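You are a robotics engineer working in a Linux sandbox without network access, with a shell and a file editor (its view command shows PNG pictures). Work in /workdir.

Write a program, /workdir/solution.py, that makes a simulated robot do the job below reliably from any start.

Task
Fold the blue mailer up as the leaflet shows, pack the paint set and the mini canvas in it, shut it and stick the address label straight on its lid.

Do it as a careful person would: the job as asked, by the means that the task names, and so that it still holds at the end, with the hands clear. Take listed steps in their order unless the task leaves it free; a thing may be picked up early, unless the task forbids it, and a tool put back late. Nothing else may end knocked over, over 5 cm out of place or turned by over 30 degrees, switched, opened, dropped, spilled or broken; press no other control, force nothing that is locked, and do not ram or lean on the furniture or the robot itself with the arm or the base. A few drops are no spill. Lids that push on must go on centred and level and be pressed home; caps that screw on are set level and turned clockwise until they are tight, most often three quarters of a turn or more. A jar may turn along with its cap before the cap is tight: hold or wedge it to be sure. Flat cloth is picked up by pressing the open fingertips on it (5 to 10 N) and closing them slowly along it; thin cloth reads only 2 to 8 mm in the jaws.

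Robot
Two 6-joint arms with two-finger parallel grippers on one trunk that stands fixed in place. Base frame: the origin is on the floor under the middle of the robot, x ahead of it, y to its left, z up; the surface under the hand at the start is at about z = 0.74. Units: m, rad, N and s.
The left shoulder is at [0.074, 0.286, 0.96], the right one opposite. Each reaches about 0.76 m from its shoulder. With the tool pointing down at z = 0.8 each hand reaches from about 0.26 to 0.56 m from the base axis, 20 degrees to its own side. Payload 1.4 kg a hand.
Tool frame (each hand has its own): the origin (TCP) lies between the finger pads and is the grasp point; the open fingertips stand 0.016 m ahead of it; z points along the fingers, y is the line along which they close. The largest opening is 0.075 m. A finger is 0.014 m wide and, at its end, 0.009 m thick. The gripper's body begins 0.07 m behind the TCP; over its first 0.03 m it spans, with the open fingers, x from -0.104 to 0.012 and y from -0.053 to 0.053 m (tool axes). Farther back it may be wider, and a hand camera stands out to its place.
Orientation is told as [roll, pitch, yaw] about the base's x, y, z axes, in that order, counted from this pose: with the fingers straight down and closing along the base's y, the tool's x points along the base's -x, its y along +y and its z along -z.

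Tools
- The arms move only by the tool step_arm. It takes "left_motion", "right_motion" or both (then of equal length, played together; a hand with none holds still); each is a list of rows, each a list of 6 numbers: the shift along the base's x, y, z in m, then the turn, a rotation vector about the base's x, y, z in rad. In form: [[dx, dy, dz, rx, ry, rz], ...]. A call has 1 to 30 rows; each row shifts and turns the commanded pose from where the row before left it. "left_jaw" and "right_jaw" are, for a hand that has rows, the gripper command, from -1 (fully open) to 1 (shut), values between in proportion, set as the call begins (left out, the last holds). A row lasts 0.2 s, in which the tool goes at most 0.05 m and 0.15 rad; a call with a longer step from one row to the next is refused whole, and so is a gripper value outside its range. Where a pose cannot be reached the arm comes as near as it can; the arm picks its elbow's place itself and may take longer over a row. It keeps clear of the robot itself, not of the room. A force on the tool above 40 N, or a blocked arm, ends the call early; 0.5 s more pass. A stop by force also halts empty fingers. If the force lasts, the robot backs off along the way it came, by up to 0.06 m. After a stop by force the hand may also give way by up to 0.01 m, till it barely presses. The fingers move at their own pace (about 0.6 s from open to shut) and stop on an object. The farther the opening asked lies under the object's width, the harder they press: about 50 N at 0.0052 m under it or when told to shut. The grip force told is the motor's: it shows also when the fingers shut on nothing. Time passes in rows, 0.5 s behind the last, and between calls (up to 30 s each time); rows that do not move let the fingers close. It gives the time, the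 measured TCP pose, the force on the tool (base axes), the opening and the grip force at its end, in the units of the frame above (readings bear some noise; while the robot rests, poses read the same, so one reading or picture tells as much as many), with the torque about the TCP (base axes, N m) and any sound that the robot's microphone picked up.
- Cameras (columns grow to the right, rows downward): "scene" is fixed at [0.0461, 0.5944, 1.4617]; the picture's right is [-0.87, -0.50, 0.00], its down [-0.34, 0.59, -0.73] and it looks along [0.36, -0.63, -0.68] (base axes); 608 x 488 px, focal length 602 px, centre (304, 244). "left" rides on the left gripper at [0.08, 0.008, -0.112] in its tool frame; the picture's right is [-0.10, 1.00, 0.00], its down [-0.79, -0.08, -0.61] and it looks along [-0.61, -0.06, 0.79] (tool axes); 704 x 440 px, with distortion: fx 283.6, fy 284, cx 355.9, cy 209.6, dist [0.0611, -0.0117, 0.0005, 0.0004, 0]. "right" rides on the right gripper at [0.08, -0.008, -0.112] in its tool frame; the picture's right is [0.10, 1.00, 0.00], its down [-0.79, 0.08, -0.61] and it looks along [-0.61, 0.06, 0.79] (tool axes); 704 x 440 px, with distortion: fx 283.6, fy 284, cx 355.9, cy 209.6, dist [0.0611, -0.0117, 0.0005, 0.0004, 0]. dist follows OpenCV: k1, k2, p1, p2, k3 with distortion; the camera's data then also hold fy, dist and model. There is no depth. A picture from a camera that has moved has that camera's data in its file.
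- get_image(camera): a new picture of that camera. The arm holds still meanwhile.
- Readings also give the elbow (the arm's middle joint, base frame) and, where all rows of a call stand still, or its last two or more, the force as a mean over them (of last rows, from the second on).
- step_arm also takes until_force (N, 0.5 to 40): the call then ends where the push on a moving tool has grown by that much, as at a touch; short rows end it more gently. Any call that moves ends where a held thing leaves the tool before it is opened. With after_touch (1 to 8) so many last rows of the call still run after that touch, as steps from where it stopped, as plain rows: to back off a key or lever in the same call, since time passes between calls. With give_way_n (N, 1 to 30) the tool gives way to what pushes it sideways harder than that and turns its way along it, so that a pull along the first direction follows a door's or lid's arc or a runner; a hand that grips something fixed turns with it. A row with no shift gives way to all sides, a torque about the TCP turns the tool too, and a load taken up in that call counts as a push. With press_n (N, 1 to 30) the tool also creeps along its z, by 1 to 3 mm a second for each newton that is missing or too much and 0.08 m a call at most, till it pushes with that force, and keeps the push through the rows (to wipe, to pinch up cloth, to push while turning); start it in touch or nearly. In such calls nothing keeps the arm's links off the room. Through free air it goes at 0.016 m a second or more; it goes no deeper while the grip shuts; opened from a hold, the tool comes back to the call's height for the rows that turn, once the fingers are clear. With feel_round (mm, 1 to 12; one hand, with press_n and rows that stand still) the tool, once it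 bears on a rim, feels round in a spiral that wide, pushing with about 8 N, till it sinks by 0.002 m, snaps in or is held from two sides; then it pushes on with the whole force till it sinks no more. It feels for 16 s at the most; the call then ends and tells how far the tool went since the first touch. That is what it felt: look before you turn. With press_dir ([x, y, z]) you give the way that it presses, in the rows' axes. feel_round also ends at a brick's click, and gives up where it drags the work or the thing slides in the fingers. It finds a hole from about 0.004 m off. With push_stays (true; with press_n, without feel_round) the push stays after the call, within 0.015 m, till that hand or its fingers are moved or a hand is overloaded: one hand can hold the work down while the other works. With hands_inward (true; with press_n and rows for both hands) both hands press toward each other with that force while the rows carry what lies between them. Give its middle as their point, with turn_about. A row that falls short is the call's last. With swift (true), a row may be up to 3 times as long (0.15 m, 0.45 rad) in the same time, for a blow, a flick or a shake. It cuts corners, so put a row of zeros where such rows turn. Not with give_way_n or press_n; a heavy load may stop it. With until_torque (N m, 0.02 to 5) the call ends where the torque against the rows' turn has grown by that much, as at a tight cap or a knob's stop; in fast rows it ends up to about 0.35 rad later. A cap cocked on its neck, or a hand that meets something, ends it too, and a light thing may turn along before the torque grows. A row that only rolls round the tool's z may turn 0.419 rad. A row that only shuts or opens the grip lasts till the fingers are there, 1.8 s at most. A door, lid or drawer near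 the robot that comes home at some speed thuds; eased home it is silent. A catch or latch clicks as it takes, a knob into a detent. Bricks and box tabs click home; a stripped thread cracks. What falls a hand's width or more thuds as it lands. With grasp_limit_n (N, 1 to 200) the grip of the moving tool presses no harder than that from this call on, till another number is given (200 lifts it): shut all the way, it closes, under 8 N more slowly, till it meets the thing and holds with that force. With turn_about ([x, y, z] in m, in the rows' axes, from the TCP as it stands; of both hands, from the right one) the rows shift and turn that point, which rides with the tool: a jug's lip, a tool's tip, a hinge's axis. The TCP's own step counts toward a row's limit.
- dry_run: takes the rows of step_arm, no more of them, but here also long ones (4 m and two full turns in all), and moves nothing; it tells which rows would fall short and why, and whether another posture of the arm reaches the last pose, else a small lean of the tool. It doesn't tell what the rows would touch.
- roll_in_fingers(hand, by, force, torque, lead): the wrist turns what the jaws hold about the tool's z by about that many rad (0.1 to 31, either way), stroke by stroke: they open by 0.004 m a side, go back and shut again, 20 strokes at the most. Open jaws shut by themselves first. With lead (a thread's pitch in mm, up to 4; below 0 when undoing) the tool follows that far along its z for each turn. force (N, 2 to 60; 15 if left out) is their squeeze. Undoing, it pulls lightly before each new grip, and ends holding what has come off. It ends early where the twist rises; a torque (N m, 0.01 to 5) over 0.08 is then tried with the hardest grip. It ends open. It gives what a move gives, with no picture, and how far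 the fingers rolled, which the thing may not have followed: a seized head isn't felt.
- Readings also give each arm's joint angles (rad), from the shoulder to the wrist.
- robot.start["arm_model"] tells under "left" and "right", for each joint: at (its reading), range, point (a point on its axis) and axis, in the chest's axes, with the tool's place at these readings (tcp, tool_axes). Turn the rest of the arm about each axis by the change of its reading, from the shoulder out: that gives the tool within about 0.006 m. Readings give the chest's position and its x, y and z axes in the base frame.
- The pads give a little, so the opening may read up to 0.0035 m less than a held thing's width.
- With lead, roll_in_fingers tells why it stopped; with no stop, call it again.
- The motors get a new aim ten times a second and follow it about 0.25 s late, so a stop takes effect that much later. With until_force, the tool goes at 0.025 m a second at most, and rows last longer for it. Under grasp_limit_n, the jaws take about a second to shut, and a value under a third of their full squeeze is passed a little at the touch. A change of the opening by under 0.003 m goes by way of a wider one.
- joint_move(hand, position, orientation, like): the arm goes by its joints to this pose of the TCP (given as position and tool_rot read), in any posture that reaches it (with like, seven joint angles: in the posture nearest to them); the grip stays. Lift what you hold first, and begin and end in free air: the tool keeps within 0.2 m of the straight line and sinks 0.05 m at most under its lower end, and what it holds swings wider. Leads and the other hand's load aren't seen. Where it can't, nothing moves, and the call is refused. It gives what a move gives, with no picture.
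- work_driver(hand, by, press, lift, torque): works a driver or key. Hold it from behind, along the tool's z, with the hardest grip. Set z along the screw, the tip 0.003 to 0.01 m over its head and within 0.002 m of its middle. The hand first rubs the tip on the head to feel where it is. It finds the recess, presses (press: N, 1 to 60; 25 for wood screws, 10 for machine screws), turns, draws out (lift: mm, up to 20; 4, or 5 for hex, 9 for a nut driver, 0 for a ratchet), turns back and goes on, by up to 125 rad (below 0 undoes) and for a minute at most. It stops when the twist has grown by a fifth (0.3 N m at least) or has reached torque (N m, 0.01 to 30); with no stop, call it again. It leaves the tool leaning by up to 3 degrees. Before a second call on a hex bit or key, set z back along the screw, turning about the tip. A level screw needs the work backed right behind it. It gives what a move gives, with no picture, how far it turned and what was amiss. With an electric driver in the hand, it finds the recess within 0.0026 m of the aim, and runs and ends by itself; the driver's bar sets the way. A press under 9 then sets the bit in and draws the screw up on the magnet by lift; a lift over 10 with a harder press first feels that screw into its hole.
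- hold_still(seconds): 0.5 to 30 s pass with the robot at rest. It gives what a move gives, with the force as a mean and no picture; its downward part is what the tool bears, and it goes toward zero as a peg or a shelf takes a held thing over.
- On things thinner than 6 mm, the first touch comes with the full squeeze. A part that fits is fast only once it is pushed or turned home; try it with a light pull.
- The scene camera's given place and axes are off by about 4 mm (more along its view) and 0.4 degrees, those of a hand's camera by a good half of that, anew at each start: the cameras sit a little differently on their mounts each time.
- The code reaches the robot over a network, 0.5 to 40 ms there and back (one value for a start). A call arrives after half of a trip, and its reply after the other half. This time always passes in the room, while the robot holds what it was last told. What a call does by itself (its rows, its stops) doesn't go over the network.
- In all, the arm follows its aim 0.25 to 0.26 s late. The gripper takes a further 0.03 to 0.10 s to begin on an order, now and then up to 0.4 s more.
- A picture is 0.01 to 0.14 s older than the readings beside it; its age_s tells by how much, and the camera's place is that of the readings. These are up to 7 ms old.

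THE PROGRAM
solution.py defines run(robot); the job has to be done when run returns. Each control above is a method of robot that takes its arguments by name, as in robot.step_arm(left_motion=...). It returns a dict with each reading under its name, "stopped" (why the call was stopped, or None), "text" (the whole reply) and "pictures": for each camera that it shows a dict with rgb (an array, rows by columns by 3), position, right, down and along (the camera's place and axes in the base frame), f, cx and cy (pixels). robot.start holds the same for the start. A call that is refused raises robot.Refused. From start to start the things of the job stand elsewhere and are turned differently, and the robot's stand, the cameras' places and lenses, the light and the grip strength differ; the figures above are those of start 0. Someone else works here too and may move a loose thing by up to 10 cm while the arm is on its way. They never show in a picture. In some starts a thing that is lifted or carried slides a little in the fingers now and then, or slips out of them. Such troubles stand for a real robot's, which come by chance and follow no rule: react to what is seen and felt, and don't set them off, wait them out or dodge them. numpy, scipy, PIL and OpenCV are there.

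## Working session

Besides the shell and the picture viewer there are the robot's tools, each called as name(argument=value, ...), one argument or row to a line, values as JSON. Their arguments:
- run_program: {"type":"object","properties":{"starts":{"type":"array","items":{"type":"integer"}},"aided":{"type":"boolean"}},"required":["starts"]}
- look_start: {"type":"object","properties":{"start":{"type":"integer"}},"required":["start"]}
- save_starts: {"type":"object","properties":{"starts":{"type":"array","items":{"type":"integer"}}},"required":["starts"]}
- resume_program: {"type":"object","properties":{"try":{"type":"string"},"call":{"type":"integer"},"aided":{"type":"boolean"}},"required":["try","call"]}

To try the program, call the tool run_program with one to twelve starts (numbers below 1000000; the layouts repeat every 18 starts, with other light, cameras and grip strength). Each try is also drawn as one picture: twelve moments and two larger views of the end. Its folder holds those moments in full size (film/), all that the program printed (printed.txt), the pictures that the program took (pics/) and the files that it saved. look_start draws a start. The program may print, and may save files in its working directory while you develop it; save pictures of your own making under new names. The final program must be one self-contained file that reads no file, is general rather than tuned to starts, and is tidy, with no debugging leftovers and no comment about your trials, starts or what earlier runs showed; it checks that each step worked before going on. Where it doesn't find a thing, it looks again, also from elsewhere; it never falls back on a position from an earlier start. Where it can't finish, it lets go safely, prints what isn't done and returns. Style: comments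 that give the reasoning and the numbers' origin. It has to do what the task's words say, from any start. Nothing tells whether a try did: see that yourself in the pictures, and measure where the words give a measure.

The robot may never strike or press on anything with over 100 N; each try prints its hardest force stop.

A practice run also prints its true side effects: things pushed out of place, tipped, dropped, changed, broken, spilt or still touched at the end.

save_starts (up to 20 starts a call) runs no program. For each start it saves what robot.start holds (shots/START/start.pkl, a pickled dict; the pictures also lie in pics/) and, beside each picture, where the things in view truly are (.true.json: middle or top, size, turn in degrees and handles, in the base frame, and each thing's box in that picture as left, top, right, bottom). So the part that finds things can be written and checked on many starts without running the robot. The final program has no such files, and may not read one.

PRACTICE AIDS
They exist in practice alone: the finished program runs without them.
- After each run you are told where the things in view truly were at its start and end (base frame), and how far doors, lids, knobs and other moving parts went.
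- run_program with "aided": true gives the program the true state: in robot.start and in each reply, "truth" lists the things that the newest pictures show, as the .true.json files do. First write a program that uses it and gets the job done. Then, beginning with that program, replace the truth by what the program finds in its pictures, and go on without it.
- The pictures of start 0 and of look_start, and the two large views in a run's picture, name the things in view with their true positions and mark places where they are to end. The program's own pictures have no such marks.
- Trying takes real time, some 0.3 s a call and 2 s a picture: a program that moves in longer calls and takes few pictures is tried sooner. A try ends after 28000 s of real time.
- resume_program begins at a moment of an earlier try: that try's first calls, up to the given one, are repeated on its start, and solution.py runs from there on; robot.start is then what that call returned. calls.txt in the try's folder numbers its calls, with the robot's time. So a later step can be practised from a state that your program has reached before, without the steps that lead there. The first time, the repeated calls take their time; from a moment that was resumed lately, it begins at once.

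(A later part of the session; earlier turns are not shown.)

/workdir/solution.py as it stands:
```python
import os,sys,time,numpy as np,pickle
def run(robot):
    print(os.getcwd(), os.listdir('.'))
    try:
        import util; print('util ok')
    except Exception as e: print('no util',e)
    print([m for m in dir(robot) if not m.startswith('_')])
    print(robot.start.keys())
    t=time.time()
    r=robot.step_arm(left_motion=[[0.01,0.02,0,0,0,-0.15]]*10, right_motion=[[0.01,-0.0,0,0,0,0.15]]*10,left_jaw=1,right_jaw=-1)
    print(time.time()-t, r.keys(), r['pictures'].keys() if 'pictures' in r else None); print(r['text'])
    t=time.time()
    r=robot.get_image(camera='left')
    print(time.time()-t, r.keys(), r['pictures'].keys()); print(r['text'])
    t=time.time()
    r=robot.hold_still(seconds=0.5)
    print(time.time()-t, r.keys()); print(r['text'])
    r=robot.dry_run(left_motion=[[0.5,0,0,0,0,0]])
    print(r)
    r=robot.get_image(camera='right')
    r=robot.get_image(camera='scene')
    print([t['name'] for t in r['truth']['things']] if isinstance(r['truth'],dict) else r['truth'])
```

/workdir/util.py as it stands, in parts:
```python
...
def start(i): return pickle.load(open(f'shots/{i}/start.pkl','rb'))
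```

View /workdir/pics/z.png

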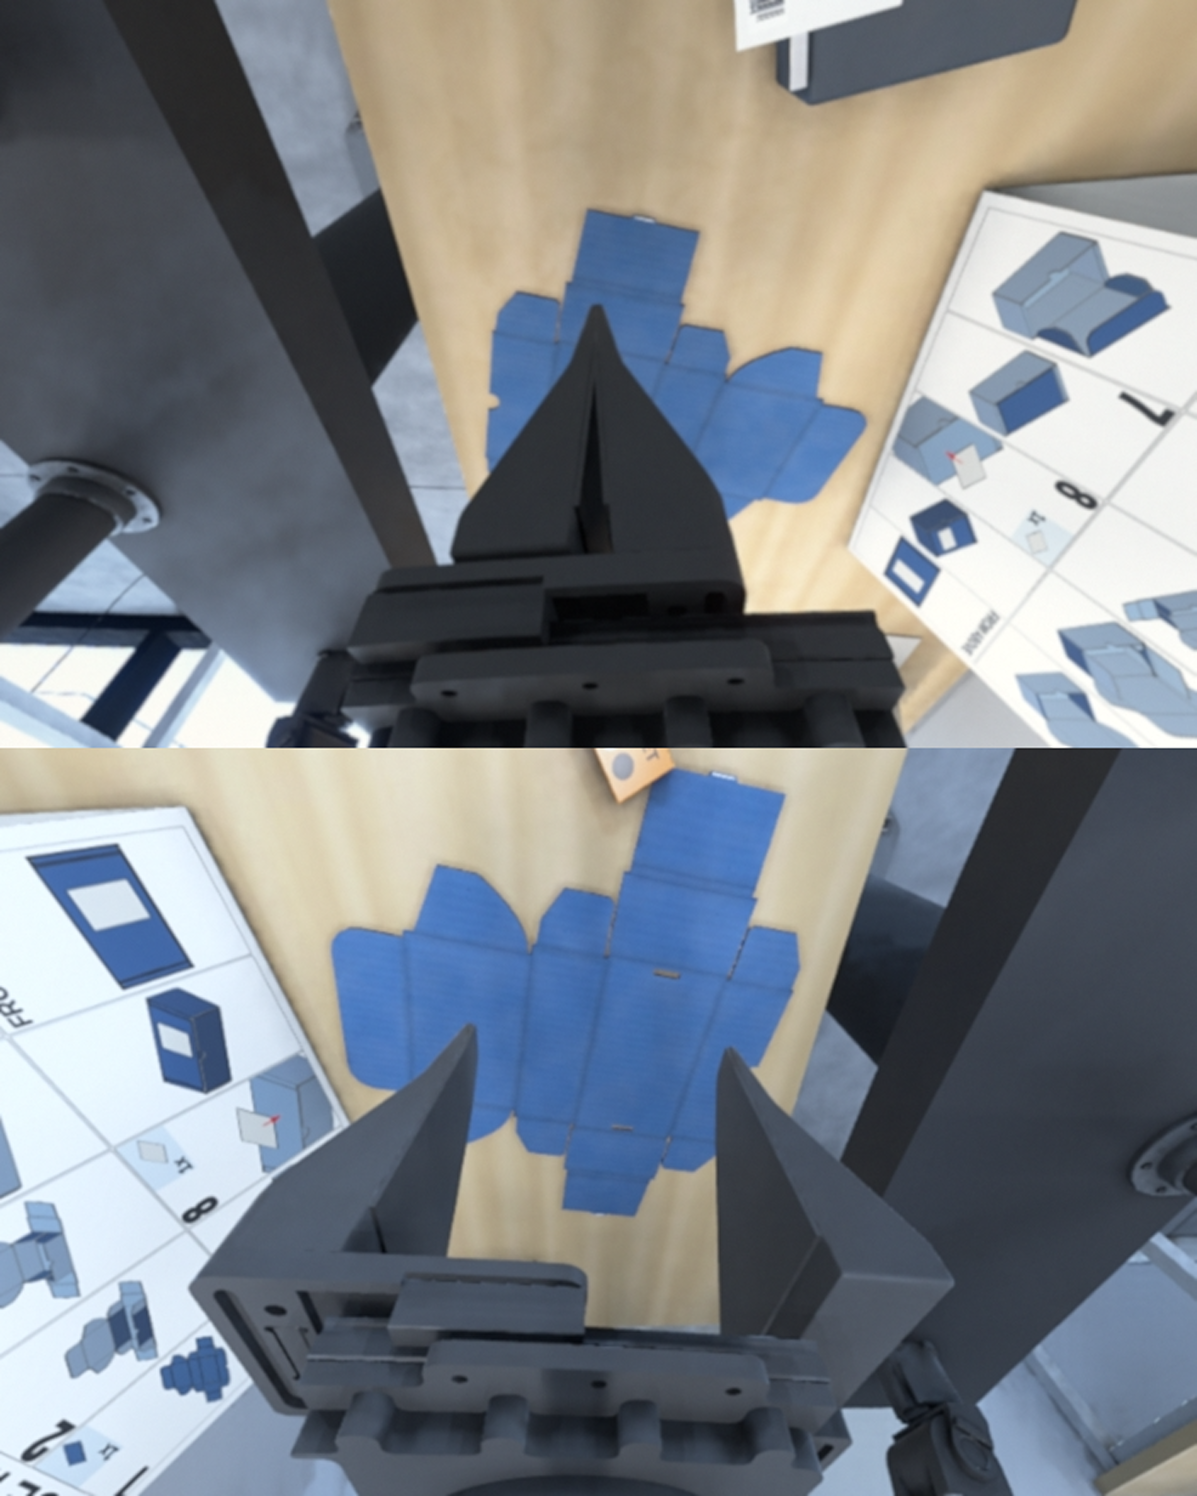

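```bash
mkdir -p /workdir/src; cd /workdir; cat > src/kin.py <<'E'
import math
import time

import cv2
import numpy as np
from scipy import optimize
from scipy.spatial.transform import Rotation

EX, EY, EZ = np.eye(3)
HANDS = ("left", "right")
DOWN = np.diag([-1.0, 1.0, -1.0])   # tool axes (columns) at tool_rot = 0


def unit(v):
    v = np.asarray(v, float)
    return v / np.linalg.norm(v)


def rot(vec):
    """Rotation matrix of a rotation vector."""
    return cv2.Rodrigues(np.asarray(vec, float))[0]


def rotvec(matrix):
    return Rotation.from_matrix(matrix).as_rotvec()


def wrap(angle):
    return (angle + np.pi) % (2 * np.pi) - np.pi


def pose(position=(0, 0, 0), axes=None):
    T = np.eye(4)
    T[:3, 3] = position
    if axes is not None:
        T[:3, :3] = axes
    return T


def inv(T):
    return pose(-T[:3, :3].T @ T[:3, 3], T[:3, :3].T)


def apply(T, points):
    return np.asarray(points, float) @ T[:3, :3].T + T[:3, 3]


def turn_about(point, axis, angle):
    R = rot(np.asarray(axis, float) * angle)
    return pose(point - R @ point, R)


def between(A, B, s):
    """The pose a share s of the way from A to B."""
    turn = rotvec(B[:3, :3] @ A[:3, :3].T)
    return pose(A[:3, 3] + s * (B[:3, 3] - A[:3, 3]), rot(s * turn) @ A[:3, :3])


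def read_pose(reply, hand):
    R = Rotation.from_euler("xyz", reply[hand + "_tool_rot"]).as_matrix() @ DOWN
    return pose(reply[hand + "_position"], R)


class Kinematics:
    """One arm, from robot.start["arm_model"]; the unused third joint is left out."""
    JOINTS = [0, 1, 3, 4, 5, 6]

    def __init__(self, start, hand):
        m = start["arm_model"][hand]
        chest = np.asarray(start["chest position"], float)
        self.at = np.array(m["at"])[self.JOINTS]
        self.range = np.array(m["range"])[self.JOINTS]
        self.points = np.array(m["point"])[self.JOINTS] + chest
        self.axes = np.array([unit(m["axis"][j]) for j in self.JOINTS])
        R = np.array(m["tool_axes"], float).T
        self.tool = pose(m["tcp"] + chest, Rotation.from_matrix(R).as_matrix())

    def forward(self, q):
        """Tool pose, and a point on and the direction of each joint's axis."""
        T, points, axes = np.eye(4), [], []
        for p, a, d in zip(self.points, self.axes, q - self.at):
            points.append(apply(T, p))
            axes.append(T[:3, :3] @ a)
            T = T @ turn_about(p, a, d)
        return T @ self.tool, np.array(points), np.array(axes)

    def jacobian(self, q):
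        T, points, axes = self.forward(q)
        return T, np.vstack([np.cross(axes, T[:3, 3] - points).T, axes.T])

    def inverse(self, target, q):
        """Joint angles for a tool pose, by Newton steps from q; the range isn't enforced."""
        q = np.array(q, float)
        for _ in range(40):
            T, J = self.jacobian(q)
            e = np.r_[target[:3, 3] - T[:3, 3], rotvec(target[:3, :3] @ T[:3, :3].T)]
            if np.abs(e).max() < 1e-5:
                return q
            step = np.linalg.solve(J.T @ J + 1e-6 * np.eye(6), J.T @ e)
            q += step * min(1.0, 0.5 / np.abs(step).max())
        return None

    def margin(self, q):
        """Distance of the nearest joint from its end (rad); below 0 is out of range."""
        return -1.0 if q is None else np.minimum(q - self.range[:, 0], self.range[:, 1] - q).min()
E
cat > src/dev.py <<'E'
import pickle
class Rec:
    """development only: records all replies"""
    def __init__(s, robot):
        s.r=robot; s.start=robot.start; s.Refused=robot.Refused; s.log=[('start',{},robot.start)]; s.n=0
    def __getattr__(s,name):
        f=getattr(s.r,name)
        def g(**k):
            r=f(**k); s.n+=1
            rr=dict(r)
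            if 'pictures' in rr:
                rr['pictures']={c:dict(p,rgb=cv2.imencode('.png',np.asarray(p['rgb']))[1]) for c,p in rr['pictures'].items()}
            s.log.append((name,k,rr)); return r
        return g
    def note(s,what,**k): s.log.append(('note',dict(k,what=what),{}))
    def save(s): pickle.dump(s.log,open('log.pkl','wb'))
def run(robot):
    rec=Rec(robot)
    try: main(rec)
    finally: rec.save()
E
cat > exp1.py <<'E'
def main(robot):
    st=robot.start
    K={h:Kinematics(st,h) for h in HANDS}
    cmd={h:read_pose(st,h) for h in HANDS}
    q={h:K[h].at for h in HANDS}
    def go(h,T):
        A=cmd[h]; n=int(max(1,np.ceil(max(np.linalg.norm(T[:3,3]-A[:3,3])/0.04,np.linalg.norm(rotvec(T[:3,:3]@A[:3,:3].T))/0.14))))
        row=np.r_[T[:3,3]-A[:3,3],rotvec(T[:3,:3]@A[:3,:3].T)]/n
        r=robot.step_arm(**{h+'_motion':[row.tolist()]*n+[[0]*6]*2}); cmd[h]=T
        M=read_pose(r,h)
        print(h,r['stopped'],np.round((M[:3,3]-T[:3,3])*1000,1),np.round(np.degrees(rotvec(M[:3,:3]@T[:3,:3].T)),2),r[h+'_ft_force'])
        return r
    c=[t for t in st['truth'] if t['name']=='blue mailer'][0]['centre']
    rng=np.random.default_rng(1)
    park={'left':pose([0.25,0.42,1.0],DOWN),'right':pose([0.25,-0.42,1.0],DOWN)}
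    go('left',park['left']); go('right',park['right']); robot.get_image(camera='scene')
    for h,s in (('left',1),('right',-1)):
        n=0
        while n<24:
            yaw=-s*rng.uniform(-0.3,2.2)
            R=rot(EZ*yaw)@rot([rng.uniform(-.6,.6),rng.uniform(-.7,.4),0])@DOWN
            look=R@np.array([-0.35,0,0.94])
            if look[2]>-0.45: continue
            aim=np.array(c)+[0.04+rng.uniform(-.07,.07),rng.uniform(-.1,.1),0]
            p=aim-look*rng.uniform(0.12,0.28)
            T=pose(p,R)
            if p[2]<0.85 or p[0]<0.25: continue
            ok=True; qq=q[h]
            for t in np.linspace(0,1,8):
                qq=K[h].inverse(between(cmd[h],T,t),qq)
                if K[h].margin(qq)<0.05: ok=False;break
            if not ok: continue
            q[h]=qq
            go(h,T); robot.get_image(camera=h); n+=1
        go(h,pose([0.3,s*0.1,0.98],DOWN));go(h,park[h])
E
cat src/kin.py src/dev.py exp1.py > solution.py
```

```text
(no output)
```

run_program(
  starts=[0,7],
  aided=true,
)

```text
start 0: the program ran to its end; ended at 149 s after 103 calls; force stops 0; side effects: none; picture: runs/003_start0/film.png
truly, at the start (base frame, m): blue mailer middle [0.345, -0.013, 0.742], turned -101.0 degrees; paint set middle [0.382, -0.266, 0.751], turned 119.0 degrees; blue mailer inside top [0.349, -0.014, 0.743], turned -101.0 degrees; mini canvas middle [0.498, -0.33, 0.748], turned 44.0 degrees; address label middle [0.452, 0.339, 0.815], turned -77.0 degrees; blue mailer left front ear middle [0.289, 0.106, 0.742], turned to -0.0 degrees (shut 90.0, open 0.0); blue mailer front wall middle [0.268, 0.002, 0.742], turned to -0.0 degrees (shut 90.0, open 0.0); blue mailer right wall top middle [0.316, -0.161, 0.742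], turned to -0.0 degrees (shut 90.0, open 0.0); blue mailer right inner wall middle [0.31, -0.192, 0.742], turned to -0.0 degrees (shut 90.0, open 0.0); blue mailer left outer wall middle [0.367, 0.103, 0.742], turned to -0.0 degrees (shut 90.0, open 0.0); blue mailer right outer wall middle [0.322, -0.129, 0.742], turned to 0.0 degrees (shut 90.0, open 0.0); blue mailer right front ear middle [0.249, -0.102, 0.742], turned to -0.0 degrees (shut 90.0, open 0.0); blue mailer left wall top middle [0.374, 0.135, 0.742], turned to -0.0 degrees (shut 90.0, open 0.0); blue mailer right back ear middle [0.4, -0.132, 0.741], turned to 0.0 degrees (shut 90.0, open 0.0); blue mailer left inner wall middle [0.38, 0.167, 0.742], turned to -0.0 degrees (shut 90.0, open 0.0); blue mailer left back ear middle [0.441, 0.077, 0.741], turned to 0.0 degrees (shut 90.0, open 0.0)
truly, at the end (base frame, m): blue mailer middle [0.345, -0.013, 0.742], turned -101.0 degrees; paint set middle [0.382, -0.266, 0.751], turned 119.0 degrees; blue mailer inside top [0.349, -0.014, 0.743], turned -101.0 degrees; mini canvas middle [0.498, -0.33, 0.748], turned 44.0 degrees; address label middle [0.452, 0.339, 0.815], turned -77.0 degrees; easel cheek middle [0.331, -0.458, 0.827], turned -90.0 degrees; easel cheek middle [0.331, -0.5, 0.827], turned -90.0 degrees; easel parts holder middle [0.33, -0.5, 0.749], turned -90.0 degrees; cross bar middle [0.33, -0.542, 0.764], turned 0.0 degrees; label feeder middle [0.499, 0.35, 0.777], turned -77.0 degrees; blue mailer right inner wall middle [0.31, -0.192, 0.742], turned to -0.0 degrees (shut 90.0, open 0.0); blue mailer right wall top middle [0.316, -0.161, 0.742], turned to -0.0 degrees (shut 90.0, open 0.0); easel foot middle [0.325, -0.685,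 0.752], turned -90.0 degrees; blue mailer left inner wall middle [0.38, 0.167, 0.742], turned to -0.0 degrees (shut 90.0, open 0.0); blue mailer right outer wall middle [0.322, -0.129, 0.742], turned to 0.0 degrees (shut 90.0, open 0.0); blue mailer left wall top middle [0.374, 0.135, 0.742], turned to -0.0 degrees (shut 90.0, open 0.0)
truly, parts that move: blue mailer left front ear turns from 90 (shut) to 0 (open) degrees: -0 at the start, -0 to -0 on the way, -0 at the end; blue mailer front wall turns from 90 (shut) to 0 (open) degrees: -0 at the start, -0 to -0 on the way, -0 at the end; blue mailer right wall top turns from 90 (shut) to 0 (open) degrees: -0 at the start, -0 to -0 on the way, -0 at the end; blue mailer right inner wall turns from 90 (shut) to 0 (open) degrees: -0 at the start, -0 to -0 on the way, -0 at the end; blue mailer left outer wall turns from 90 (shut) to 0 (open) degrees: -0 at the start, -0 to -0 on the way, -0 at the end; blue mailer right outer wall turns from 90 (shut) to 0 (open) degrees: 0 at the start, 0 to 0 on the way, 0 at the end; blue mailer right front ear turns from 90 (shut) to 0 (open) degrees: -0 at the start, -0 to -0 on the way, -0 at the end; blue mailer left wall top turns from 90 (shut) to 0 (open) degrees: -0 at the start, -0 to -0 on the way, -0 at the end
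None [-2.  -0.2 -2.4] [0.08 0.15 0.19] [2.8, -1.8, -0.4]
left None [-0.8 -0.2 -2.1] [ 0.7   0.31 -0.11] [2.9, -2.9, 2.2]
left None [-2.2 -0.4 -1.3] [0.16 0.04 0.32] [0.8, -2.4, -0.5]
left None [ 0.6 -0.1 -0.7] [ 0.69 -0.37 -0.19] [0.0, -0.5, -0.4]
left None [-2.2  0.  -2.2] [0.41 0.97 0.5 ] [2.7, 0.2, -0.3]
left None [ 0.3 -1.   0.3] [-0.14  0.04  0.01] [1.7, -2.6, 1.3]
left None [ 1.5 -0.  -0.8] [0.45 0.16 0.28] [3.9, -1.5, -0.2]
left None [-2.7 -2.8  0.2] [-0.33  0.26 -0.12] [-3.3, 4.7, 0.0]
left None [ 0.6 -2.2 -0.5] [0.16 0.01 0.03] [1.5, -2.3, -0.2]
left None [-1.  -1.7  0.6] [ 0.28 -0.24  0.65] [-3.1, 3.1, -2.5]
left None [-1.  -0.7 -0.2] [0.42 0.05 0.63] [2.2, -2.4, 1.2]
left None [ 0.2 -0.9 -1.3] [ 0.4  -0.17  0.12] [-1.8, 2.0, -0.4]
left None [ 0.9 -1.3  0.1] [0.8  0.12 0.51] [-2.4, -2.4, -1.8]
right None [-1.2  0.3  2. ] [0.24 0.25 0.29] [-1.1, -0.8, 1.4]
right None [ 0.8 -0.2 -0.8] [ 0.02 -0.58 -0.33] [-4.4, -2.4, -0.6]
right None [ 0.7 -0.1 -1.5] [-0.03 -0.26 -0.58] [3.7, 1.5, 0.4]
right None [0.2 0.6 0.1] [0.34 0.27 0.51] [-2.5, -3.6, -1.4]
right None [0.1 0.2 0.6] [-0.17 -0.06 -0.22] [-3.6, -1.8, -1.2]
right None [ 1.5 -1.   0.5] [ 0.05 -0.57  0.27] [-6.5, -3.7, -0.7]
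right None [ 0.5  0.1 -2.7] [-0.1   0.16  0.28] [2.4, 3.7, -0.6]
right None [-0.4 -0.3 -1. ] [0.3  0.12 0.58] [-3.8, -5.2, -0.7]
right None [ 1.7 -0.6 -1.4] [-0.11  0.14 -0.31] [-3.6, 0.9, -1.0]
right None [ 1.1  1.6 -0.3] [ 0.62 -0.22  0.29] [-5.4, -2.7, -1.2]
right None [-0.4  1.6 -2. ] [ 0.06  0.7  -0.41] [2.9, 3.2, -0.4]
right None [ 2.4  0.2 -2.2] [-0.06 -0.35 -0.13] [-0.1, 0.6, 0.7]
right None [-0.6  1.5 -0.3] [ 0.4   0.62 -0.18] [0.1, -0.1, 1.3]
right None [-0.1  0.5 -1.6] [-0.32 -0.17  0.3 ] [2.9, 1.7, -1.6]
right None [-2.9  1.2 -2.6] [-0.08  0.54 -0.28] [3.6, 2.0, -0.2]
right None [-1.1  0.9 -0.3] [-0.49 -0.39 -0.15] [-3.8, 0.3, -0.4]
right None [-2.   3.7  1.1] [ 0.38 -0.11  0.4 ] [-0.2, -0.9, 1.1]
right None [-3.4  0.7 -1.3] [-0.39  0.54 -0.27] [2.1, 1.5, 0.5]
right None [-0.7  2.6 -1.6] [-0.08 -0.36  0.19] [-5.4, -3.0, 0.7]
right None [ 0.2  1.1 -3. ] [-0.31 -0.02  0.44] [3.3, 1.0, 0.2]
right None [-0.9  1.4 -1.3] [0.35 0.09 0.18] [-1.5, -4.6, -0.9]
right None [ 0.7  0.4 -2.5] [-0.41 -0.07 -0.42] [2.0, 1.7, 0.2]
right None [-1.6  2.7 -2.6] [-0.1   0.72  0.17] [1.5, 4.0, 0.1]
right None [-0.1 -0.3 -3. ] [-0.51 -0.02  0.14] [2.9, 1.1, 0.3]
right None [-1.5  2.5 -1.9] [0.4  0.11 0.11] [-3.8, -3.1, -2.3]
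right None [-2.1 -1.  -1.5] [-0.52  0.12 -0.4 ] [-3.1, 0.7, -2.4]

start 7: the program ran to its end; ended at 147 s after 103 calls; force stops 0; side effects: none; picture: runs/003_start7/film.png
truly, at the start (base frame, m): blue mailer middle [0.362, -0.031, 0.741], turned -110.0 degrees; paint set middle [0.493, -0.265, 0.75], turned 102.0 degrees; blue mailer inside top [0.366, -0.032, 0.743], turned -110.0 degrees; mini canvas middle [0.409, -0.436, 0.748], turned 106.0 degrees; address label middle [0.53, 0.19, 0.815], turned -84.0 degrees; easel cheek middle [0.381, -0.558, 0.827], turned -90.0 degrees; easel cheek middle [0.381, -0.6, 0.827], turned -90.0 degrees; cross bar middle [0.38, -0.642, 0.764], turned 0.0 degrees; easel parts holder middle [0.38, -0.6, 0.749], turned -90.0 degrees; easel foot middle [0.375, -0.785, 0.752], turned -90.0 degrees; blue mailer left inner wall middle [0.425, 0.141, 0.741], turned to 0.0 degrees (shut 90.0, open 0.0); blue mailer left front ear middle [0.327, 0.096, 0.741], turned to -0.0 degrees (shut 90.0, open 0.0); blue mailer left wall top middle [0.414, 0.111, 0.741], turned to 0.0 degrees (shut 90.0, open 0.0); label feeder middle [0.577, 0.194, 0.777], turned -84.0 degrees; blue mailer left outer wall middle [0.403, 0.08, 0.741], turned to -0.0 degrees (shut 90.0, open 0.0); blue mailer right inner wall middle [0.298, -0.202, 0.741], turned to -0.0 degrees (shut 90.0, open 0.0)
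truly, at the end (base frame, m): blue mailer middle [0.362, -0.031, 0.741], turned -110.0 degrees; paint set middle [0.493, -0.265, 0.75], turned 102.0 degrees; blue mailer inside top [0.366, -0.032, 0.743], turned -110.0 degrees; mini canvas middle [0.409, -0.436, 0.748], turned 106.0 degrees; address label middle [0.53, 0.19, 0.815], turned -84.0 degrees; easel cheek middle [0.381, -0.558, 0.827], turned -90.0 degrees; easel cheek middle [0.381, -0.6, 0.827], turned -90.0 degrees; easel parts holder middle [0.38, -0.6, 0.749], turned -90.0 degrees; blue mailer right inner wall middle [0.298, -0.202, 0.741], turned to -0.0 degrees (shut 90.0, open 0.0); cross bar middle [0.38, -0.642, 0.764], turned 0.0 degrees; blue mailer right wall top middle [0.309, -0.172, 0.741], turned to -0.0 degrees (shut 90.0, open 0.0); blue mailer right outer wall middle [0.321, -0.141, 0.741], turned to -0.0 degrees (shut 90.0, open 0.0); blue mailer right back ear middle [0.397, -0.157, 0.741], turned to 0.0 degrees (shut 90.0, open 0.0); blue mailer right front ear middle [0.253, -0.104, 0.741], turned to -0.0 degrees (shut 90.0, open 0.0); blue mailer right lid wing middle [0.473, -0.177, 0.741], turned to -0.0 degrees (shut 90.0, open 0.0); blue mailer left inner wall middle [0.425, 0.141, 0.741], turned to 0.0 degrees (shut 90.0, open 0.0)
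truly, parts that move: blue mailer left inner wall turns from 90 (shut) to 0 (open) degrees: 0 at the start, 0 to 0 on the way, 0 at the end; blue mailer left front ear turns from 90 (shut) to 0 (open) degrees: -0 at the start, -0 to -0 on the way, -0 at the end; blue mailer left wall top turns from 90 (shut) to 0 (open) degrees: 0 at the start, 0 to 0 on the way, 0 at the end; blue mailer left outer wall turns from 90 (shut) to 0 (open) degrees: -0 at the start, -0 to -0 on the way, -0 at the end; blue mailer right inner wall turns from 90 (shut) to 0 (open) degrees: -0 at the start, -0 to -0 on the way, -0 at the end; blue mailer right wall top turns from 90 (shut) to 0 (open) degrees: -0 at the start, -0 to -0 on the way, -0 at the end; blue mailer right outer wall turns from 90 (shut) to 0 (open) degrees: -0 at the start, -0 to -0 on the way, -0 at the end; blue mailer right back ear turns from 90 (shut) to 0 (open) degrees: 0 at the start, 0 to 0 on the way, 0 at the end
.4 -1.1] [-0.3  -0.1  -0.51] [3.5, -2.3, 1.0]
left None [-0.9 -0.5 -2.6] [-0.01  0.48  0.35] [2.8, -2.4, 0.0]
left None [-0.3  0.4 -1.8] [0.59 0.29 0.01] [3.2, -2.2, 0.6]
left None [-0.4 -1.2 -1.9] [0.11 0.07 0.38] [2.7, -1.6, -0.7]
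left None [ 1.4  0.1 -0.8] [ 0.59 -0.49  0.25] [1.1, 0.2, 0.1]
left None [-0.7 -2.2 -2.3] [-0.06  0.08 -0.38] [-2.4, 4.4, -1.1]
left None [ 0.1 -0.2 -1.2] [0.64 0.31 0.36] [3.6, -2.6, -0.3]
left None [ 0.6 -1.3  1.2] [-0.24  0.35  0.01] [-3.6, 6.4, -0.6]
left None [-1.3 -0.  -1.2] [ 0.54 -0.14 -0.29] [1.9, -3.5, 0.1]
left None [-0.4 -0.  -0.8] [ 0.08 -0.08  0.4 ] [-2.2, 1.7, -2.8]
left None [-0.6 -0.7 -2.6] [0.48 0.05 0.63] [2.2, -0.8, 0.1]
left None [ 0.3 -1.6 -1.1] [ 0.23 -0.23 -0.17] [-1.8, 1.7, -1.6]
left None [-0.3  1.8  0.7] [0.69 0.   0.29] [-3.0, -0.2, -2.2]
right None [-2.4 -1.  -1.4] [0.18 0.53 0.23] [-3.7, -2.7, -0.2]
right None [-0.3  1.3  0.1] [-0.15 -0.51 -0.23] [-4.5, -1.0, -0.5]
right None [ 1.  -0.1 -1.1] [-0.34  0.17 -0.27] [4.4, 2.6, 0.0]
right None [ 1.1  0.7 -1.6] [0.42 0.13 0.52] [-2.0, -2.8, -1.3]
right None [ 0.5 -0.6  0.5] [-0.2  -0.28 -0.22] [-3.3, -1.0, -0.8]
right None [ 0.3  1.1 -1.5] [0.35 0.19 0.38] [-3.6, -4.1, -1.3]
right None [ 2.2 -0.5  0.7] [-0.31 -0.71 -0.29] [-6.3, -3.7, -1.2]
right None [ 0.4  1.7 -1.6] [-0.22  0.32  0.36] [0.6, 0.9, -1.2]
right None [ 0.6  0.6 -0.9] [ 0.58 -0.01  0.29] [-4.4, -4.6, -1.0]
right None [ 1.8  0.9 -0.8] [-0.43 -0.31 -0.43] [-3.3, 0.0, 0.0]
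right None [ 1.9  0.8 -0.1] [ 0.63 -0.47  0.39] [-4.6, -2.7, -1.1]
right None [-0.3  0.9 -2.1] [ 0.1   0.58 -0.42] [2.7, 2.2, 0.5]
right None [ 1.6  0.3 -2.4] [-0.46  0.01 -0.26] [-2.7, -0.4, -1.1]
right None [-0.6  1.3 -0.7] [ 0.16  0.47 -0.07] [1.1, 0.6, 1.6]
right None [ 0.5  0.4 -1.7] [-0.44 -0.17  0.55] [4.1, 1.9, 0.0]
right None [-1.6  2.5 -0.7] [-0.08  0.66 -0.22] [-0.1, -0.9, -1.0]
right None [ 0.5  1.1 -1.2] [-0.6  -0.16 -0.22] [-1.1, 1.1, 0.3]
right None [-1.5  2.1  1.4] [ 0.2  -0.23  0.22] [-3.8, -4.1, 0.2]
right None [ 0.1 -0.7  0.6] [-0.55  0.42 -0.49] [2.7, 1.6, 1.0]
right None [2.3 1.  0.8] [-0.25 -0.2  -0.53] [2.9, -0.7, 0.6]
right None [ 1.   3.1 -0.1] [0.42 0.01 0.19] [-8.0, -5.1, -0.6]
right None [ 0.   1.  -0.3] [-0.19 -0.    0.25] [5.1, 1.0, 1.7]
right None [-0.7  3.   0.4] [ 0.25  0.03 -0.04] [-3.3, -4.4, -1.2]
right None [-0.   2.3 -2.3] [-0.23 -0.17 -0.4 ] [2.3, 1.2, 0.4]
right None [ 1.3  1.4 -3. ] [-0.4   0.17  0.  ] [0.9, 0.4, -0.8]
right None [ 1.3 -0.4 -2.7] [-0.52  0.12 -0.63] [-2.7, 0.6, -1.2]
```

```bash
cd /workdir; cat > src/see.py <<'E'


class Camera:
    """A picture with its lens, and the pose (columns: right, down, along) it was taken from."""

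    def __init__(self, picture):
        self.rgb = np.asarray(picture["rgb"])
        self.f = np.array([picture["f"], picture.get("fy", picture["f"])])
        # The given centre counts from the picture's corner, numpy from the first pixel's middle.
        self.centre = np.array([picture["cx"], picture["cy"]]) - 0.5
        self.dist = np.array(picture.get("dist", np.zeros(5)), float)
        axes = np.array([picture["right"], picture["down"], picture["along"]], float).T
        self.T = pose(picture["position"], Rotation.from_matrix(axes).as_matrix())
        f = self.rgb.astype(np.float32)
        self.blue = (f[..., 2] - f[..., 0]) / (f[..., 2] + f[..., 0] + 20)
        self.chroma = f[..., 2] - f[..., 0]

    def project(self, points, T=None):
        T = self.T if T is None else T
        p = (np.asarray(points, float) - T[:3, 3]) @ T[:3, :3]
        z = np.maximum(p[..., 2], 1e-3)
        x, y = p[..., 0] / z, p[..., 1] / z
        k1, k2, p1, p2, k3 = self.dist
        r2 = np.minimum(x * x + y * y, 3.0)   # the polynomial holds inside the picture only
        g = 1 + r2 * (k1 + r2 * (k2 + r2 * k3))
        out = np.stack([x * g + 2 * p1 * x * y + p2 * (r2 + 2 * x * x),
                        y * g + p1 * (r2 + 2 * y * y) + 2 * p2 * x * y], -1)
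        return out * self.f + self.centre

    def rays(self, pixels):
        K = np.array([[self.f[0], 0, self.centre[0]], [0, self.f[1], self.centre[1]], [0, 0, 1]])
        p = cv2.undistortPoints(np.asarray(pixels, float).reshape(-1, 1, 2), K, self.dist).reshape(-1, 2)
        return np.c_[p, np.ones(len(p))] @ self.T[:3, :3].T

    def on_plane(self, pixels, z):
        d = self.rays(pixels)
        return self.T[:3, 3] + d * ((z - self.T[2, 3]) / d[:, 2])[:, None]

    def inside(self, pixels, border=2):
        h, w = self.rgb.shape[:2]
        return ((pixels[..., 0] > border) & (pixels[..., 0] < w - 1 - border)
                & (pixels[..., 1] > border) & (pixels[..., 1] < h - 1 - border))


def sample(image, pixels):
    p = np.asarray(pixels, np.float32)
    flat = p.reshape(-1, p.shape[-2], 2) if p.ndim > 2 else p[None]
    out = cv2.remap(image, flat[..., 0], flat[..., 1], cv2.INTER_LINEAR, borderMode=cv2.BORDER_REPLICATE)
    return out.reshape(p.shape[:-1] + image.shape[2:])
E
cat > cal0.py <<'E'
import pickle,sys
exec(open('src/kin.py').read()+open('src/see.py').read())
def load(run):
    L=pickle.load(open(f'runs/{run}/log.pkl','rb'))
    for n,k,r in L:
        for c,p in r.get('pictures',{}).items():
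            if p['rgb'].ndim<3: p['rgb']=cv2.imdecode(p['rgb'],1)
    return L
HALF=np.array([(0,-98),(7,-101),(10,-108),(85,-108),(85,-106),(107,-106),(130,-91),(130,-55),(127,-51.5),(130,-50),(147.3,-50),(147.3,-46),(154,-46),(211.5,-43),(211.5,-9),(214,-6),(214,6),(211.5,9),(211.5,43),(154,46),(147.3,46),(147.3,50),(130,50),(127,51.5),(130,55),(130,91),(107,106),(85,106),(85,108),(77,108),(77,110),(90,114),(103,122),(116,135),(127,151),(127,178),(77,196),(77,203),(72,203),(72,235),(70.5,242.6),(66.1,249.1),(59.6,253.5),(52,255),(0,255)])/1000
OUT=np.vstack([HALF,(HALF*[-1,1])[-2:0:-1]])
def outline(step=0.004):
    P=[];N=[]
    for a,b in zip(OUT,np.roll(OUT,-1,0)):
        L=np.linalg.norm(b-a)
        if L<0.012: continue
        t=(b-a)/L; n=int((L-0.006)/step)+1
        for s in np.linspace(0.003,L-0.003,n): P.append(a+t*s); N.append([t[1],-t[0]])
    return np.c_[P,np.zeros(len(P))],np.c_[N,np.zeros(len(P))]
OP,ON=outline()
def match(cam,T,B,reach):
    P=apply(B,OP); N=ON@B[:3,:3].T
    facing=((T[:3,3]-P)*N).sum(1)>0
    P=P+np.where(facing,-0.0015,0.0015)[:,None]*EZ
    p=cam.project(P,T); t=cam.project(P+0.001*np.cross(EZ,N),T)-p
    n=np.c_[t[:,1],-t[:,0]]; n/=np.linalg.norm(n,axis=1)[:,None]+1e-9
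    n*=np.sign(((cam.project(P+0.001*N,T)-p)*n).sum(1))[:,None]
    s=np.arange(-reach-4,reach+4.01,0.5)
    px=p[:,None]+s[None,:,None]*n[:,None]
    b=sample(cam.blue,px); c=sample(cam.chroma,px)
    good=(b[:,:-16]>0.22)&(b[:,16:]<-0.03)&cam.inside(px[:,8:-8],4)
    g=(c[:,6:-10]-c[:,10:-6])*good
    j=np.argmax(g*(1-0.3*np.abs(s[8:-8])/reach),1); ok=good[np.arange(len(j)),j]
    idx=j[:,None]+np.arange(2,15)
    w=np.take_along_axis(c,idx,1); d=np.maximum(w[:,:-1]-w[:,1:],0)**2
    off=(d*(s[idx][:,:-1]+.25)).sum(1)/(d.sum(1)+1e-6)
    return P[ok],(p+off[:,None]*n)[ok],n[ok],ok
def fitcam(cam,B):
    T=cam.T.copy()
    # coarse
    G=np.array([(u,v,0) for u in np.arange(-.24,.24,.008) for v in np.arange(-.14,.29,.008)])
    ins=np.array([cv2.pointPolygonTest(OUT.astype(np.float32),(g[0],g[1]),False)>0 for g in G])
    G=apply(B,G); cls=cv2.GaussianBlur((cam.blue>0.22).astype(np.float32)-(cam.blue<-0.03),(0,0),2)
    best=None
    for a in np.radians(np.arange(-7,7.1,1.75)):
      for b in np.radians(np.arange(-7,7.1,1.75)):
        for c in np.radians([-4,0,4]):
            T2=T@pose((0,0,0),rot([a,b,c])); p=cam.project(G,T2)
            sc=(sample(cls,p)*cam.inside(p)*np.where(ins,1,-1)).sum()
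            if best is None or sc>best[0]: best=(sc,T2)
    T=best[1]
    for reach in (16,10,6,3,2):
        P,p,n,ok=match(cam,T,B,reach)
        if len(P)<40: return None
        f=lambda x:np.r_[((cam.project(P,T@pose(x[:3],rot(x[3:])))-p)*n).sum(1)]
        r=optimize.least_squares(f,np.zeros(6),loss='cauchy',f_scale=reach/5)
        T=T@pose(r.x[:3],rot(r.x[3:]))
    return T,P,p,n,ok,r.fun
def true_pose(L):
    piv={'back wall':(0,78.6),'front wall':(0,-78.6),'left inner wall':(-182.85,0),'right inner wall':(182.85,0),'left outer wall':(-118.05,0),'right outer wall':(118.05,0),'left wall top':(-150.8,0),'right wall top':(150.8,0),'left back ear':(-106.3,77),'right back ear':(106.3,77),'left front ear':(-106.3,-77),'right front ear':(106.3,-77),'lid':(0,155.4),'tuck flap':(0,228.5),'left lid wing':(-98.25,155.4),'right lid wing':(98.25,155.4),'':(0,0)}
    D={}
    for n,k,r in L:
        for t in r.get('truth',[]):
            if t['name'].startswith('blue mailer') and t['name'][12:] in piv: D.setdefault(t['name'][12:],t['centre'][:2])
    a=np.array([piv[k] for k in D])/1000; b=np.array(list(D.values()))
    za=(a-a.mean(0))@[1,1j]; zb=(b-b.mean(0))@[1,1j]; ang=np.angle((zb*za.conj()).sum())
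    R=rot(EZ*ang); return pose(np.r_[b.mean(0)-R[:2,:2]@a.mean(0),0.7415],R)
if __name__=='__main__':
  for run in sys.argv[1:]:
    L=load(run); B=true_pose(L); out=[]; last=L[0][2]
    for n,k,r in L:
        if 'left_position' in r: last=r
        for c,p in r.get('pictures',{}).items():
            cam=Camera(p); res=fitcam(cam,B)
            if res is None: continue
            T=res[0]
            if c!='scene':
                M=read_pose(last,c); X=inv(M)@cam.T; Mt=T@inv(X)
                out.append(dict(h=c,cam=cam,T=T,M=M,X=X,q=np.array(last[c+'_joint angles'])[Kinematics.JOINTS],res=res,last=last))
                if len(out)%4==0: print(c[0],len(res[1]),'%.2f'%res[5].std(),'tcp',np.round((Mt[:3,3]-M[:3,3])*1000,1),'rot',np.round(np.degrees(rotvec(Mt[:3,:3]@M[:3,:3].T)),1),'rot tool',np.round(np.degrees(rotvec(M[:3,:3].T@Mt[:3,:3])),1))
            else: print('scene',np.round((T[:3,3]-cam.T[:3,3])*1000,1),np.round(np.degrees(rotvec(T[:3,:3]@cam.T[:3,:3].T)),2))
    pickle.dump((out,B,L[0][2]),open(f'cal_{run}.pkl','wb'))
E
time python3 cal0.py 003_start0 003_start7
```

```text
scene [ 1.3  6.6 -4.1] [-0.4   0.11 -0.78]
scene [ 0.7  7.  -4.9] [-0.42  0.05 -0.79]
l 266 0.37 tcp [ 0.6  8.2 -4.7] rot [2.3 3.3 0.5] rot tool [-1.4  3.4 -1.7]
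l 173 0.68 tcp [ 3.1  9.9 -5.4] rot [2.4 2.9 0.7] rot tool [ 2.1  2.2 -2.3]
l 263 0.37 tcp [  7.6  12.4 -12. ] rot [2.6 2.7 0.7] rot tool [3.7 0.9 0.3]
l 221 0.53 tcp [  6.6  13.8 -11.2] rot [2.6 2.8 0.7] rot tool [ 3.4  1.8 -0.4]
l 254 0.45 tcp [  3.1   2.  -10.6] rot [-0.5  4.   0.6] rot tool [ 2.8  0.9 -2.8]
l 207 0.31 tcp [  3.2  15.  -10.6] rot [3.5 2.5 0.6] rot tool [-3.3  2.8 -0.1]
r 183 0.55 tcp [ 0.1 -3.7 -1. ] rot [-0.7  2.2 -1.1] rot tool [-0.9  1.8  1.7]
r 149 0.30 tcp [ 1.3 -3.7 -2.3] rot [-1.7  2.3 -0.7] rot tool [-1.9  1.8  1.3]
r 169 0.62 tcp [ 2.3 -3.4 -1. ] rot [-1.4  2.2 -0.9] rot tool [0.3 2.3 1.5]
r 183 0.69 tcp [ 4.5 -2.7 -2.2] rot [-1.5  2.2 -0.6] rot tool [1.5 1.5 1.7]
r 217 0.50 tcp [ 0.9 -4.  -4. ] rot [-0.9  2.2 -0.5] rot tool [-0.3  2.3  0.8]
r 234 0.42 tcp [-0.1 -5.6 -2.4] rot [-1.5  1.9 -0.9] rot tool [-2.4  0.6  0.6]
scene [ 8.9 -3.3  3.2] [-0.04  0.2  -0.38]
scene [ 8.9 -3.1  3.2] [-0.06  0.2  -0.37]
l 201 0.42 tcp [-3.   2.9 -1.4] rot [ 0.8 -1.  -0.3] rot tool [-1.  -0.6  0.6]
l 156 0.69 tcp [ 0.8  4.2 -1.2] rot [ 0.6 -0.7 -0.2] rot tool [-0.8  0.6  0.2]
l 246 0.37 tcp [0.8 5.4 0.6] rot [ 0.5 -0.2  0.1] rot tool [0.1 0.5 0.1]
l 249 0.39 tcp [-3.4  2.2 -0.5] rot [ 0.9 -0.6 -0.1] rot tool [-0.9 -0.5  0.3]
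l 221 0.47 tcp [-1.5  7.2 -2.3] rot [0.3 0.1 0.2] rot tool [-0.1  0.4 -0.1]
l 224 0.37 tcp [-2.6  1.9 -1.2] rot [ 1.1 -0.8 -0.1] rot tool [-1.1 -0.7  0.4]
r 179 0.63 tcp [-1.1 -5.5 -2.8] rot [-2.2  1.4 -2.7] rot tool [1.1 2.1 2.9]
r 211 0.41 tcp [ 3.  -8.1 -2.1] rot [-2.1 -1.  -2.2] rot tool [2.6 0.1 1.9]
r 246 0.47 tcp [-2.9 -4.8 -5.1] rot [-0.9  2.9 -2.4] rot tool [-1.1  1.4  3.4]
r 171 0.60 tcp [ 1.5 -8.5 -3.6] rot [-1.  -0.2 -2.7] rot tool [-0.9  2.1  1.7]
r 187 0.45 tcp [ 1.5 -7.3 -4.1] rot [-2.1  0.3 -2.8] rot tool [2.3 1.3 2.2]
r 234 0.33 tcp [ 1.6 -5.4 -3.9] rot [-2.4  1.4 -1.8] rot tool [1.9 0.8 2.6]
real	0m30.175s
user	0m20.268s
sys	0m9.773s
```

```bash
cd /workdir; cat > cal1.py <<'E'
from cal0 import *
np.set_printoptions(precision=2,suppress=True,linewidth=200)
def grav(K,q):
    T,p,a=K.forward(q)
    # rough masses
    pts=[(1,0.5*(p[1]+p[2]),1.4),(2,0.5*(p[2]+p[3]),1.0),(3,p[4],0.45),(4,p[5],0.4),(5,apply(T,[-0.04,0,-0.09]),0.7)]
    return np.array([sum(m*np.cross(c-p[j],[0,0,-9.81])@a[j] for k,c,m in pts if k>=j) for j in range(6)])
for run in sys.argv[1:]:
    out,B,st=pickle.load(open(f'cal_{run}.pkl','rb'))
    for h in HANDS:
        K=Kinematics(st,h); D=[o for o in out if o['h']==h]
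        for o in D: o['g']=grav(K,o['q']); o['F0']=K.forward(o['q'])[0]
        print(run,h,'FK vs reading',np.abs([o['F0'][:3,3]-o['M'][:3,3] for o in D]).max()*1000)
        for model in (0,1,2):
            def pred(x,o):
                dq=x[:6]+(model>0)*x[12:18]*o['g']
                F=K.forward(o['q']+dq)[0]@inv(o['F0'])@o['M']
                if model>1: F=pose(x[18:21],rot(x[21:24]))@F
                return F@o['X']@pose(x[6:9],rot(x[9:12]))
            def f(x):
                r=[]
                for o in D:
                    T,P,p,n,ok,_=o['res']; e=((o['cam'].project(P[::3],pred(x,o))-p[::3])*n[::3]).sum(1); r.append(e-_[::3])
                return np.r_[np.concatenate(r),x[:6]/0.05,x[6:9]/0.002,x[9:12]/0.004,x[12:18]/0.02,x[18:21]/0.005,x[21:24]/0.01]
            r=optimize.least_squares(f,np.zeros(24))
            x=r.x
            E=np.array([np.r_[((o['T']@inv(o['X']))[:3,3]-(pred(x,o)@inv(o['X']))[:3,3])*1000,np.degrees(rotvec(o['T'][:3,:3]@pred(x,o)[:3,:3].T))] for o in D])
            print(model,'px',r.fun[:-24].std().round(2),'dq',np.degrees(x[:6]),'cam',x[6:9]*1000,np.degrees(x[9:12]),'sag',np.degrees(x[12:18]),'base',x[18:21]*1000,np.degrees(x[21:24]),'\n    sd',E.std(0))
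E
time python3 cal1.py 003_start0 003_start7
```

```text
003_start0 left FK vs reading 0.8375534337770885
0 px 2.25 dq [-1.75  1.07 -1.15  3.41 -0.34 -1.4 ] cam [ 2.33 -0.91  6.43] [ 0.79  0.3  -0.3 ] sag [0. 0. 0. 0. 0. 0.] base [0. 0. 0.] [0. 0. 0.] 
    sd [2.34 2.95 1.87 0.56 0.59 0.18]
1 px 1.45 dq [-1.57  3.13 -3.16  4.52 -0.21 -0.82] cam [ 0.95 -4.82  5.42] [0.28 0.35 0.13] sag [ 0.   -0.07 -0.05  1.05 -0.63  5.6 ] base [0. 0. 0.] [0. 0. 0.] 
    sd [1.25 2.09 1.86 0.48 0.31 0.14]
2 px 0.64 dq [-1.27 -0.43  0.36  3.78 -0.55  0.63] cam [ 1.59 -2.77  1.44] [0.18 0.09 0.06] sag [-0.    0.06 -0.05  0.64  0.5   3.66] base [20.19  5.12 -8.62] [ 0.17 -0.59 -1.25] 
    sd [0.7  0.87 0.46 0.14 0.11 0.09]
003_start0 right FK vs reading 0.732998673591001
0 px 1.66 dq [-1.04  0.49 -0.28  1.51 -0.17 -0.21] cam [-0.83  2.15  2.79] [0.24 0.23 0.2 ] sag [0. 0. 0. 0. 0. 0.] base [0. 0. 0.] [0. 0. 0.] 
    sd [0.96 1.7  1.26 0.43 0.28 0.2 ]
1 px 1.05 dq [-1.02  2.14 -2.07  2.4  -0.14 -0.2 ] cam [-0.26  0.52  1.78] [-0.01  0.15  0.16] sag [ 0.   -0.07  0.03  0.64 -0.73  0.03] base [0. 0. 0.] [0. 0. 0.] 
    sd [0.77 1.43 1.07 0.36 0.2  0.19]
2 px 0.62 dq [-1.33  0.74 -0.61  2.5  -0.45  0.51] cam [ 0.68  1.08 -1.04] [-0.12  0.13  0.08] sag [-0.    0.01 -0.01  0.41  0.14  0.98] base [14.81 -2.82 -6.25] [-0.19 -0.69  0.91] 
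    sd [0.77 0.74 0.41 0.17 0.16 0.17]
003_start7 left FK vs reading 0.63829467740939
0 px 0.92 dq [-0.18  0.31  0.24 -0.12  0.59 -0.33] cam [-0.48  0.61 -4.21] [-0.16  0.08  0.06] sag [0. 0. 0. 0. 0. 0.] base [0. 0. 0.] [0. 0. 0.] 
    sd [0.99 1.05 0.53 0.21 0.22 0.15]
1 px 0.76 dq [-0.14  0.05 -0.15  0.07  0.63 -0.3 ] cam [-0.79 -1.38 -2.93] [-0.27  0.09  0.08] sag [-0.    0.03  0.    0.54  0.19  3.95] base [0. 0. 0.] [0. 0. 0.] 
    sd [0.85 0.85 0.62 0.19 0.12 0.15]
2 px 0.62 dq [-0.29 -0.03  0.26 -0.01  0.63  0.05] cam [-0.73 -0.37 -2.97] [-0.16  0.03  0.05] sag [ 0.    0.03 -0.02  0.47  0.33  3.09] base [ 7.01  1.88 -3.17] [ 0.03 -0.5  -0.44] 
    sd [1.09 0.86 0.68 0.17 0.14 0.14]
003_start7 right FK vs reading 0.6390774010270883
0 px 1.68 dq [-0.27  0.45  0.1   0.93  1.84  2.12] cam [-4.4   0.29  0.  ] [-0.24  0.24  0.28] sag [0. 0. 0. 0. 0. 0.] base [0. 0. 0.] [0. 0. 0.] 
    sd [1.77 1.74 2.25 0.43 0.31 0.2 ]
1 px 1.36 dq [-0.22  1.63 -1.72  1.85  1.85  2.09] cam [-3.71 -2.15  0.24] [-0.46  0.08  0.24] sag [ 0.   -0.06  0.08  0.52 -0.17  1.93] base [0. 0. 0.] [0. 0. 0.] 
    sd [2.04 1.89 2.3  0.38 0.34 0.19]
2 px 0.62 dq [-0.48  0.37  0.1   0.98  1.63  2.76] cam [-0.77 -0.89 -0.35] [-0.27 -0.15  0.07] sag [0.   0.02 0.1  0.31 0.58 1.16] base [15.43 -2.76 -2.56] [ 0.   -0.82  0.99] 
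    sd [0.77 0.59 1.79 0.23 0.16 0.16]
real	0m19.964s
user	0m24.588s
sys	0m1.470s
```

```bash
cd /workdir; cat > cal2.py <<'E'
from cal0 import *
# mean rectified picture from all hand views
s=0.0002
u=np.arange(-0.005,0.225,s); v=np.arange(0.265,-0.118,-s); U,V=np.meshgrid(u,v)
acc=np.zeros(U.shape+(3,)); W=np.zeros(U.shape)
for run in sys.argv[1:]:
    out,B,st=pickle.load(open(f'cal_{run}.pkl','rb'))
    for o in out:
      for sg in (1,-1):
        P=apply(B,np.stack([sg*U,V,0*U+0.0010],-1)); cam=o['cam']; p=cam.project(P,o['T'])
        d=P-o['T'][:3,3]; dist=np.linalg.norm(d,axis=-1)
        im=sample(cam.rgb.astype(np.float32),p); bl=sample(cam.blue,p)
        bad=cv2.erode(((np.abs(cam.blue-0.07)<0.13)).astype(np.uint8),np.ones((5,5)))
        bad=cv2.dilate(bad,np.ones((15,15))).astype(np.float32)
        w=cam.inside(p,5)*(sample(bad,p)<0.1)*(d[...,2]/dist)**8/dist**6
        acc+=im*w[...,None]; W+=w
im=(acc/(W[...,None]+1e-9)).astype(np.uint8)
cv2.imwrite('pics/mean.png',im[...,::-1])
im=im.copy()
for a in HALF: cv2.circle(im,(int(round((a[0]+.005)/s)),int(round((.265-a[1])/s))),3,(255,0,0),-1)
cv2.imwrite('pics/z.png',im[...,::-1])
E
time python3 cal2.py 003_start0 003_start7
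```

```text
real	4m10.645s
user	2m22.339s
sys	1m53.578s
```

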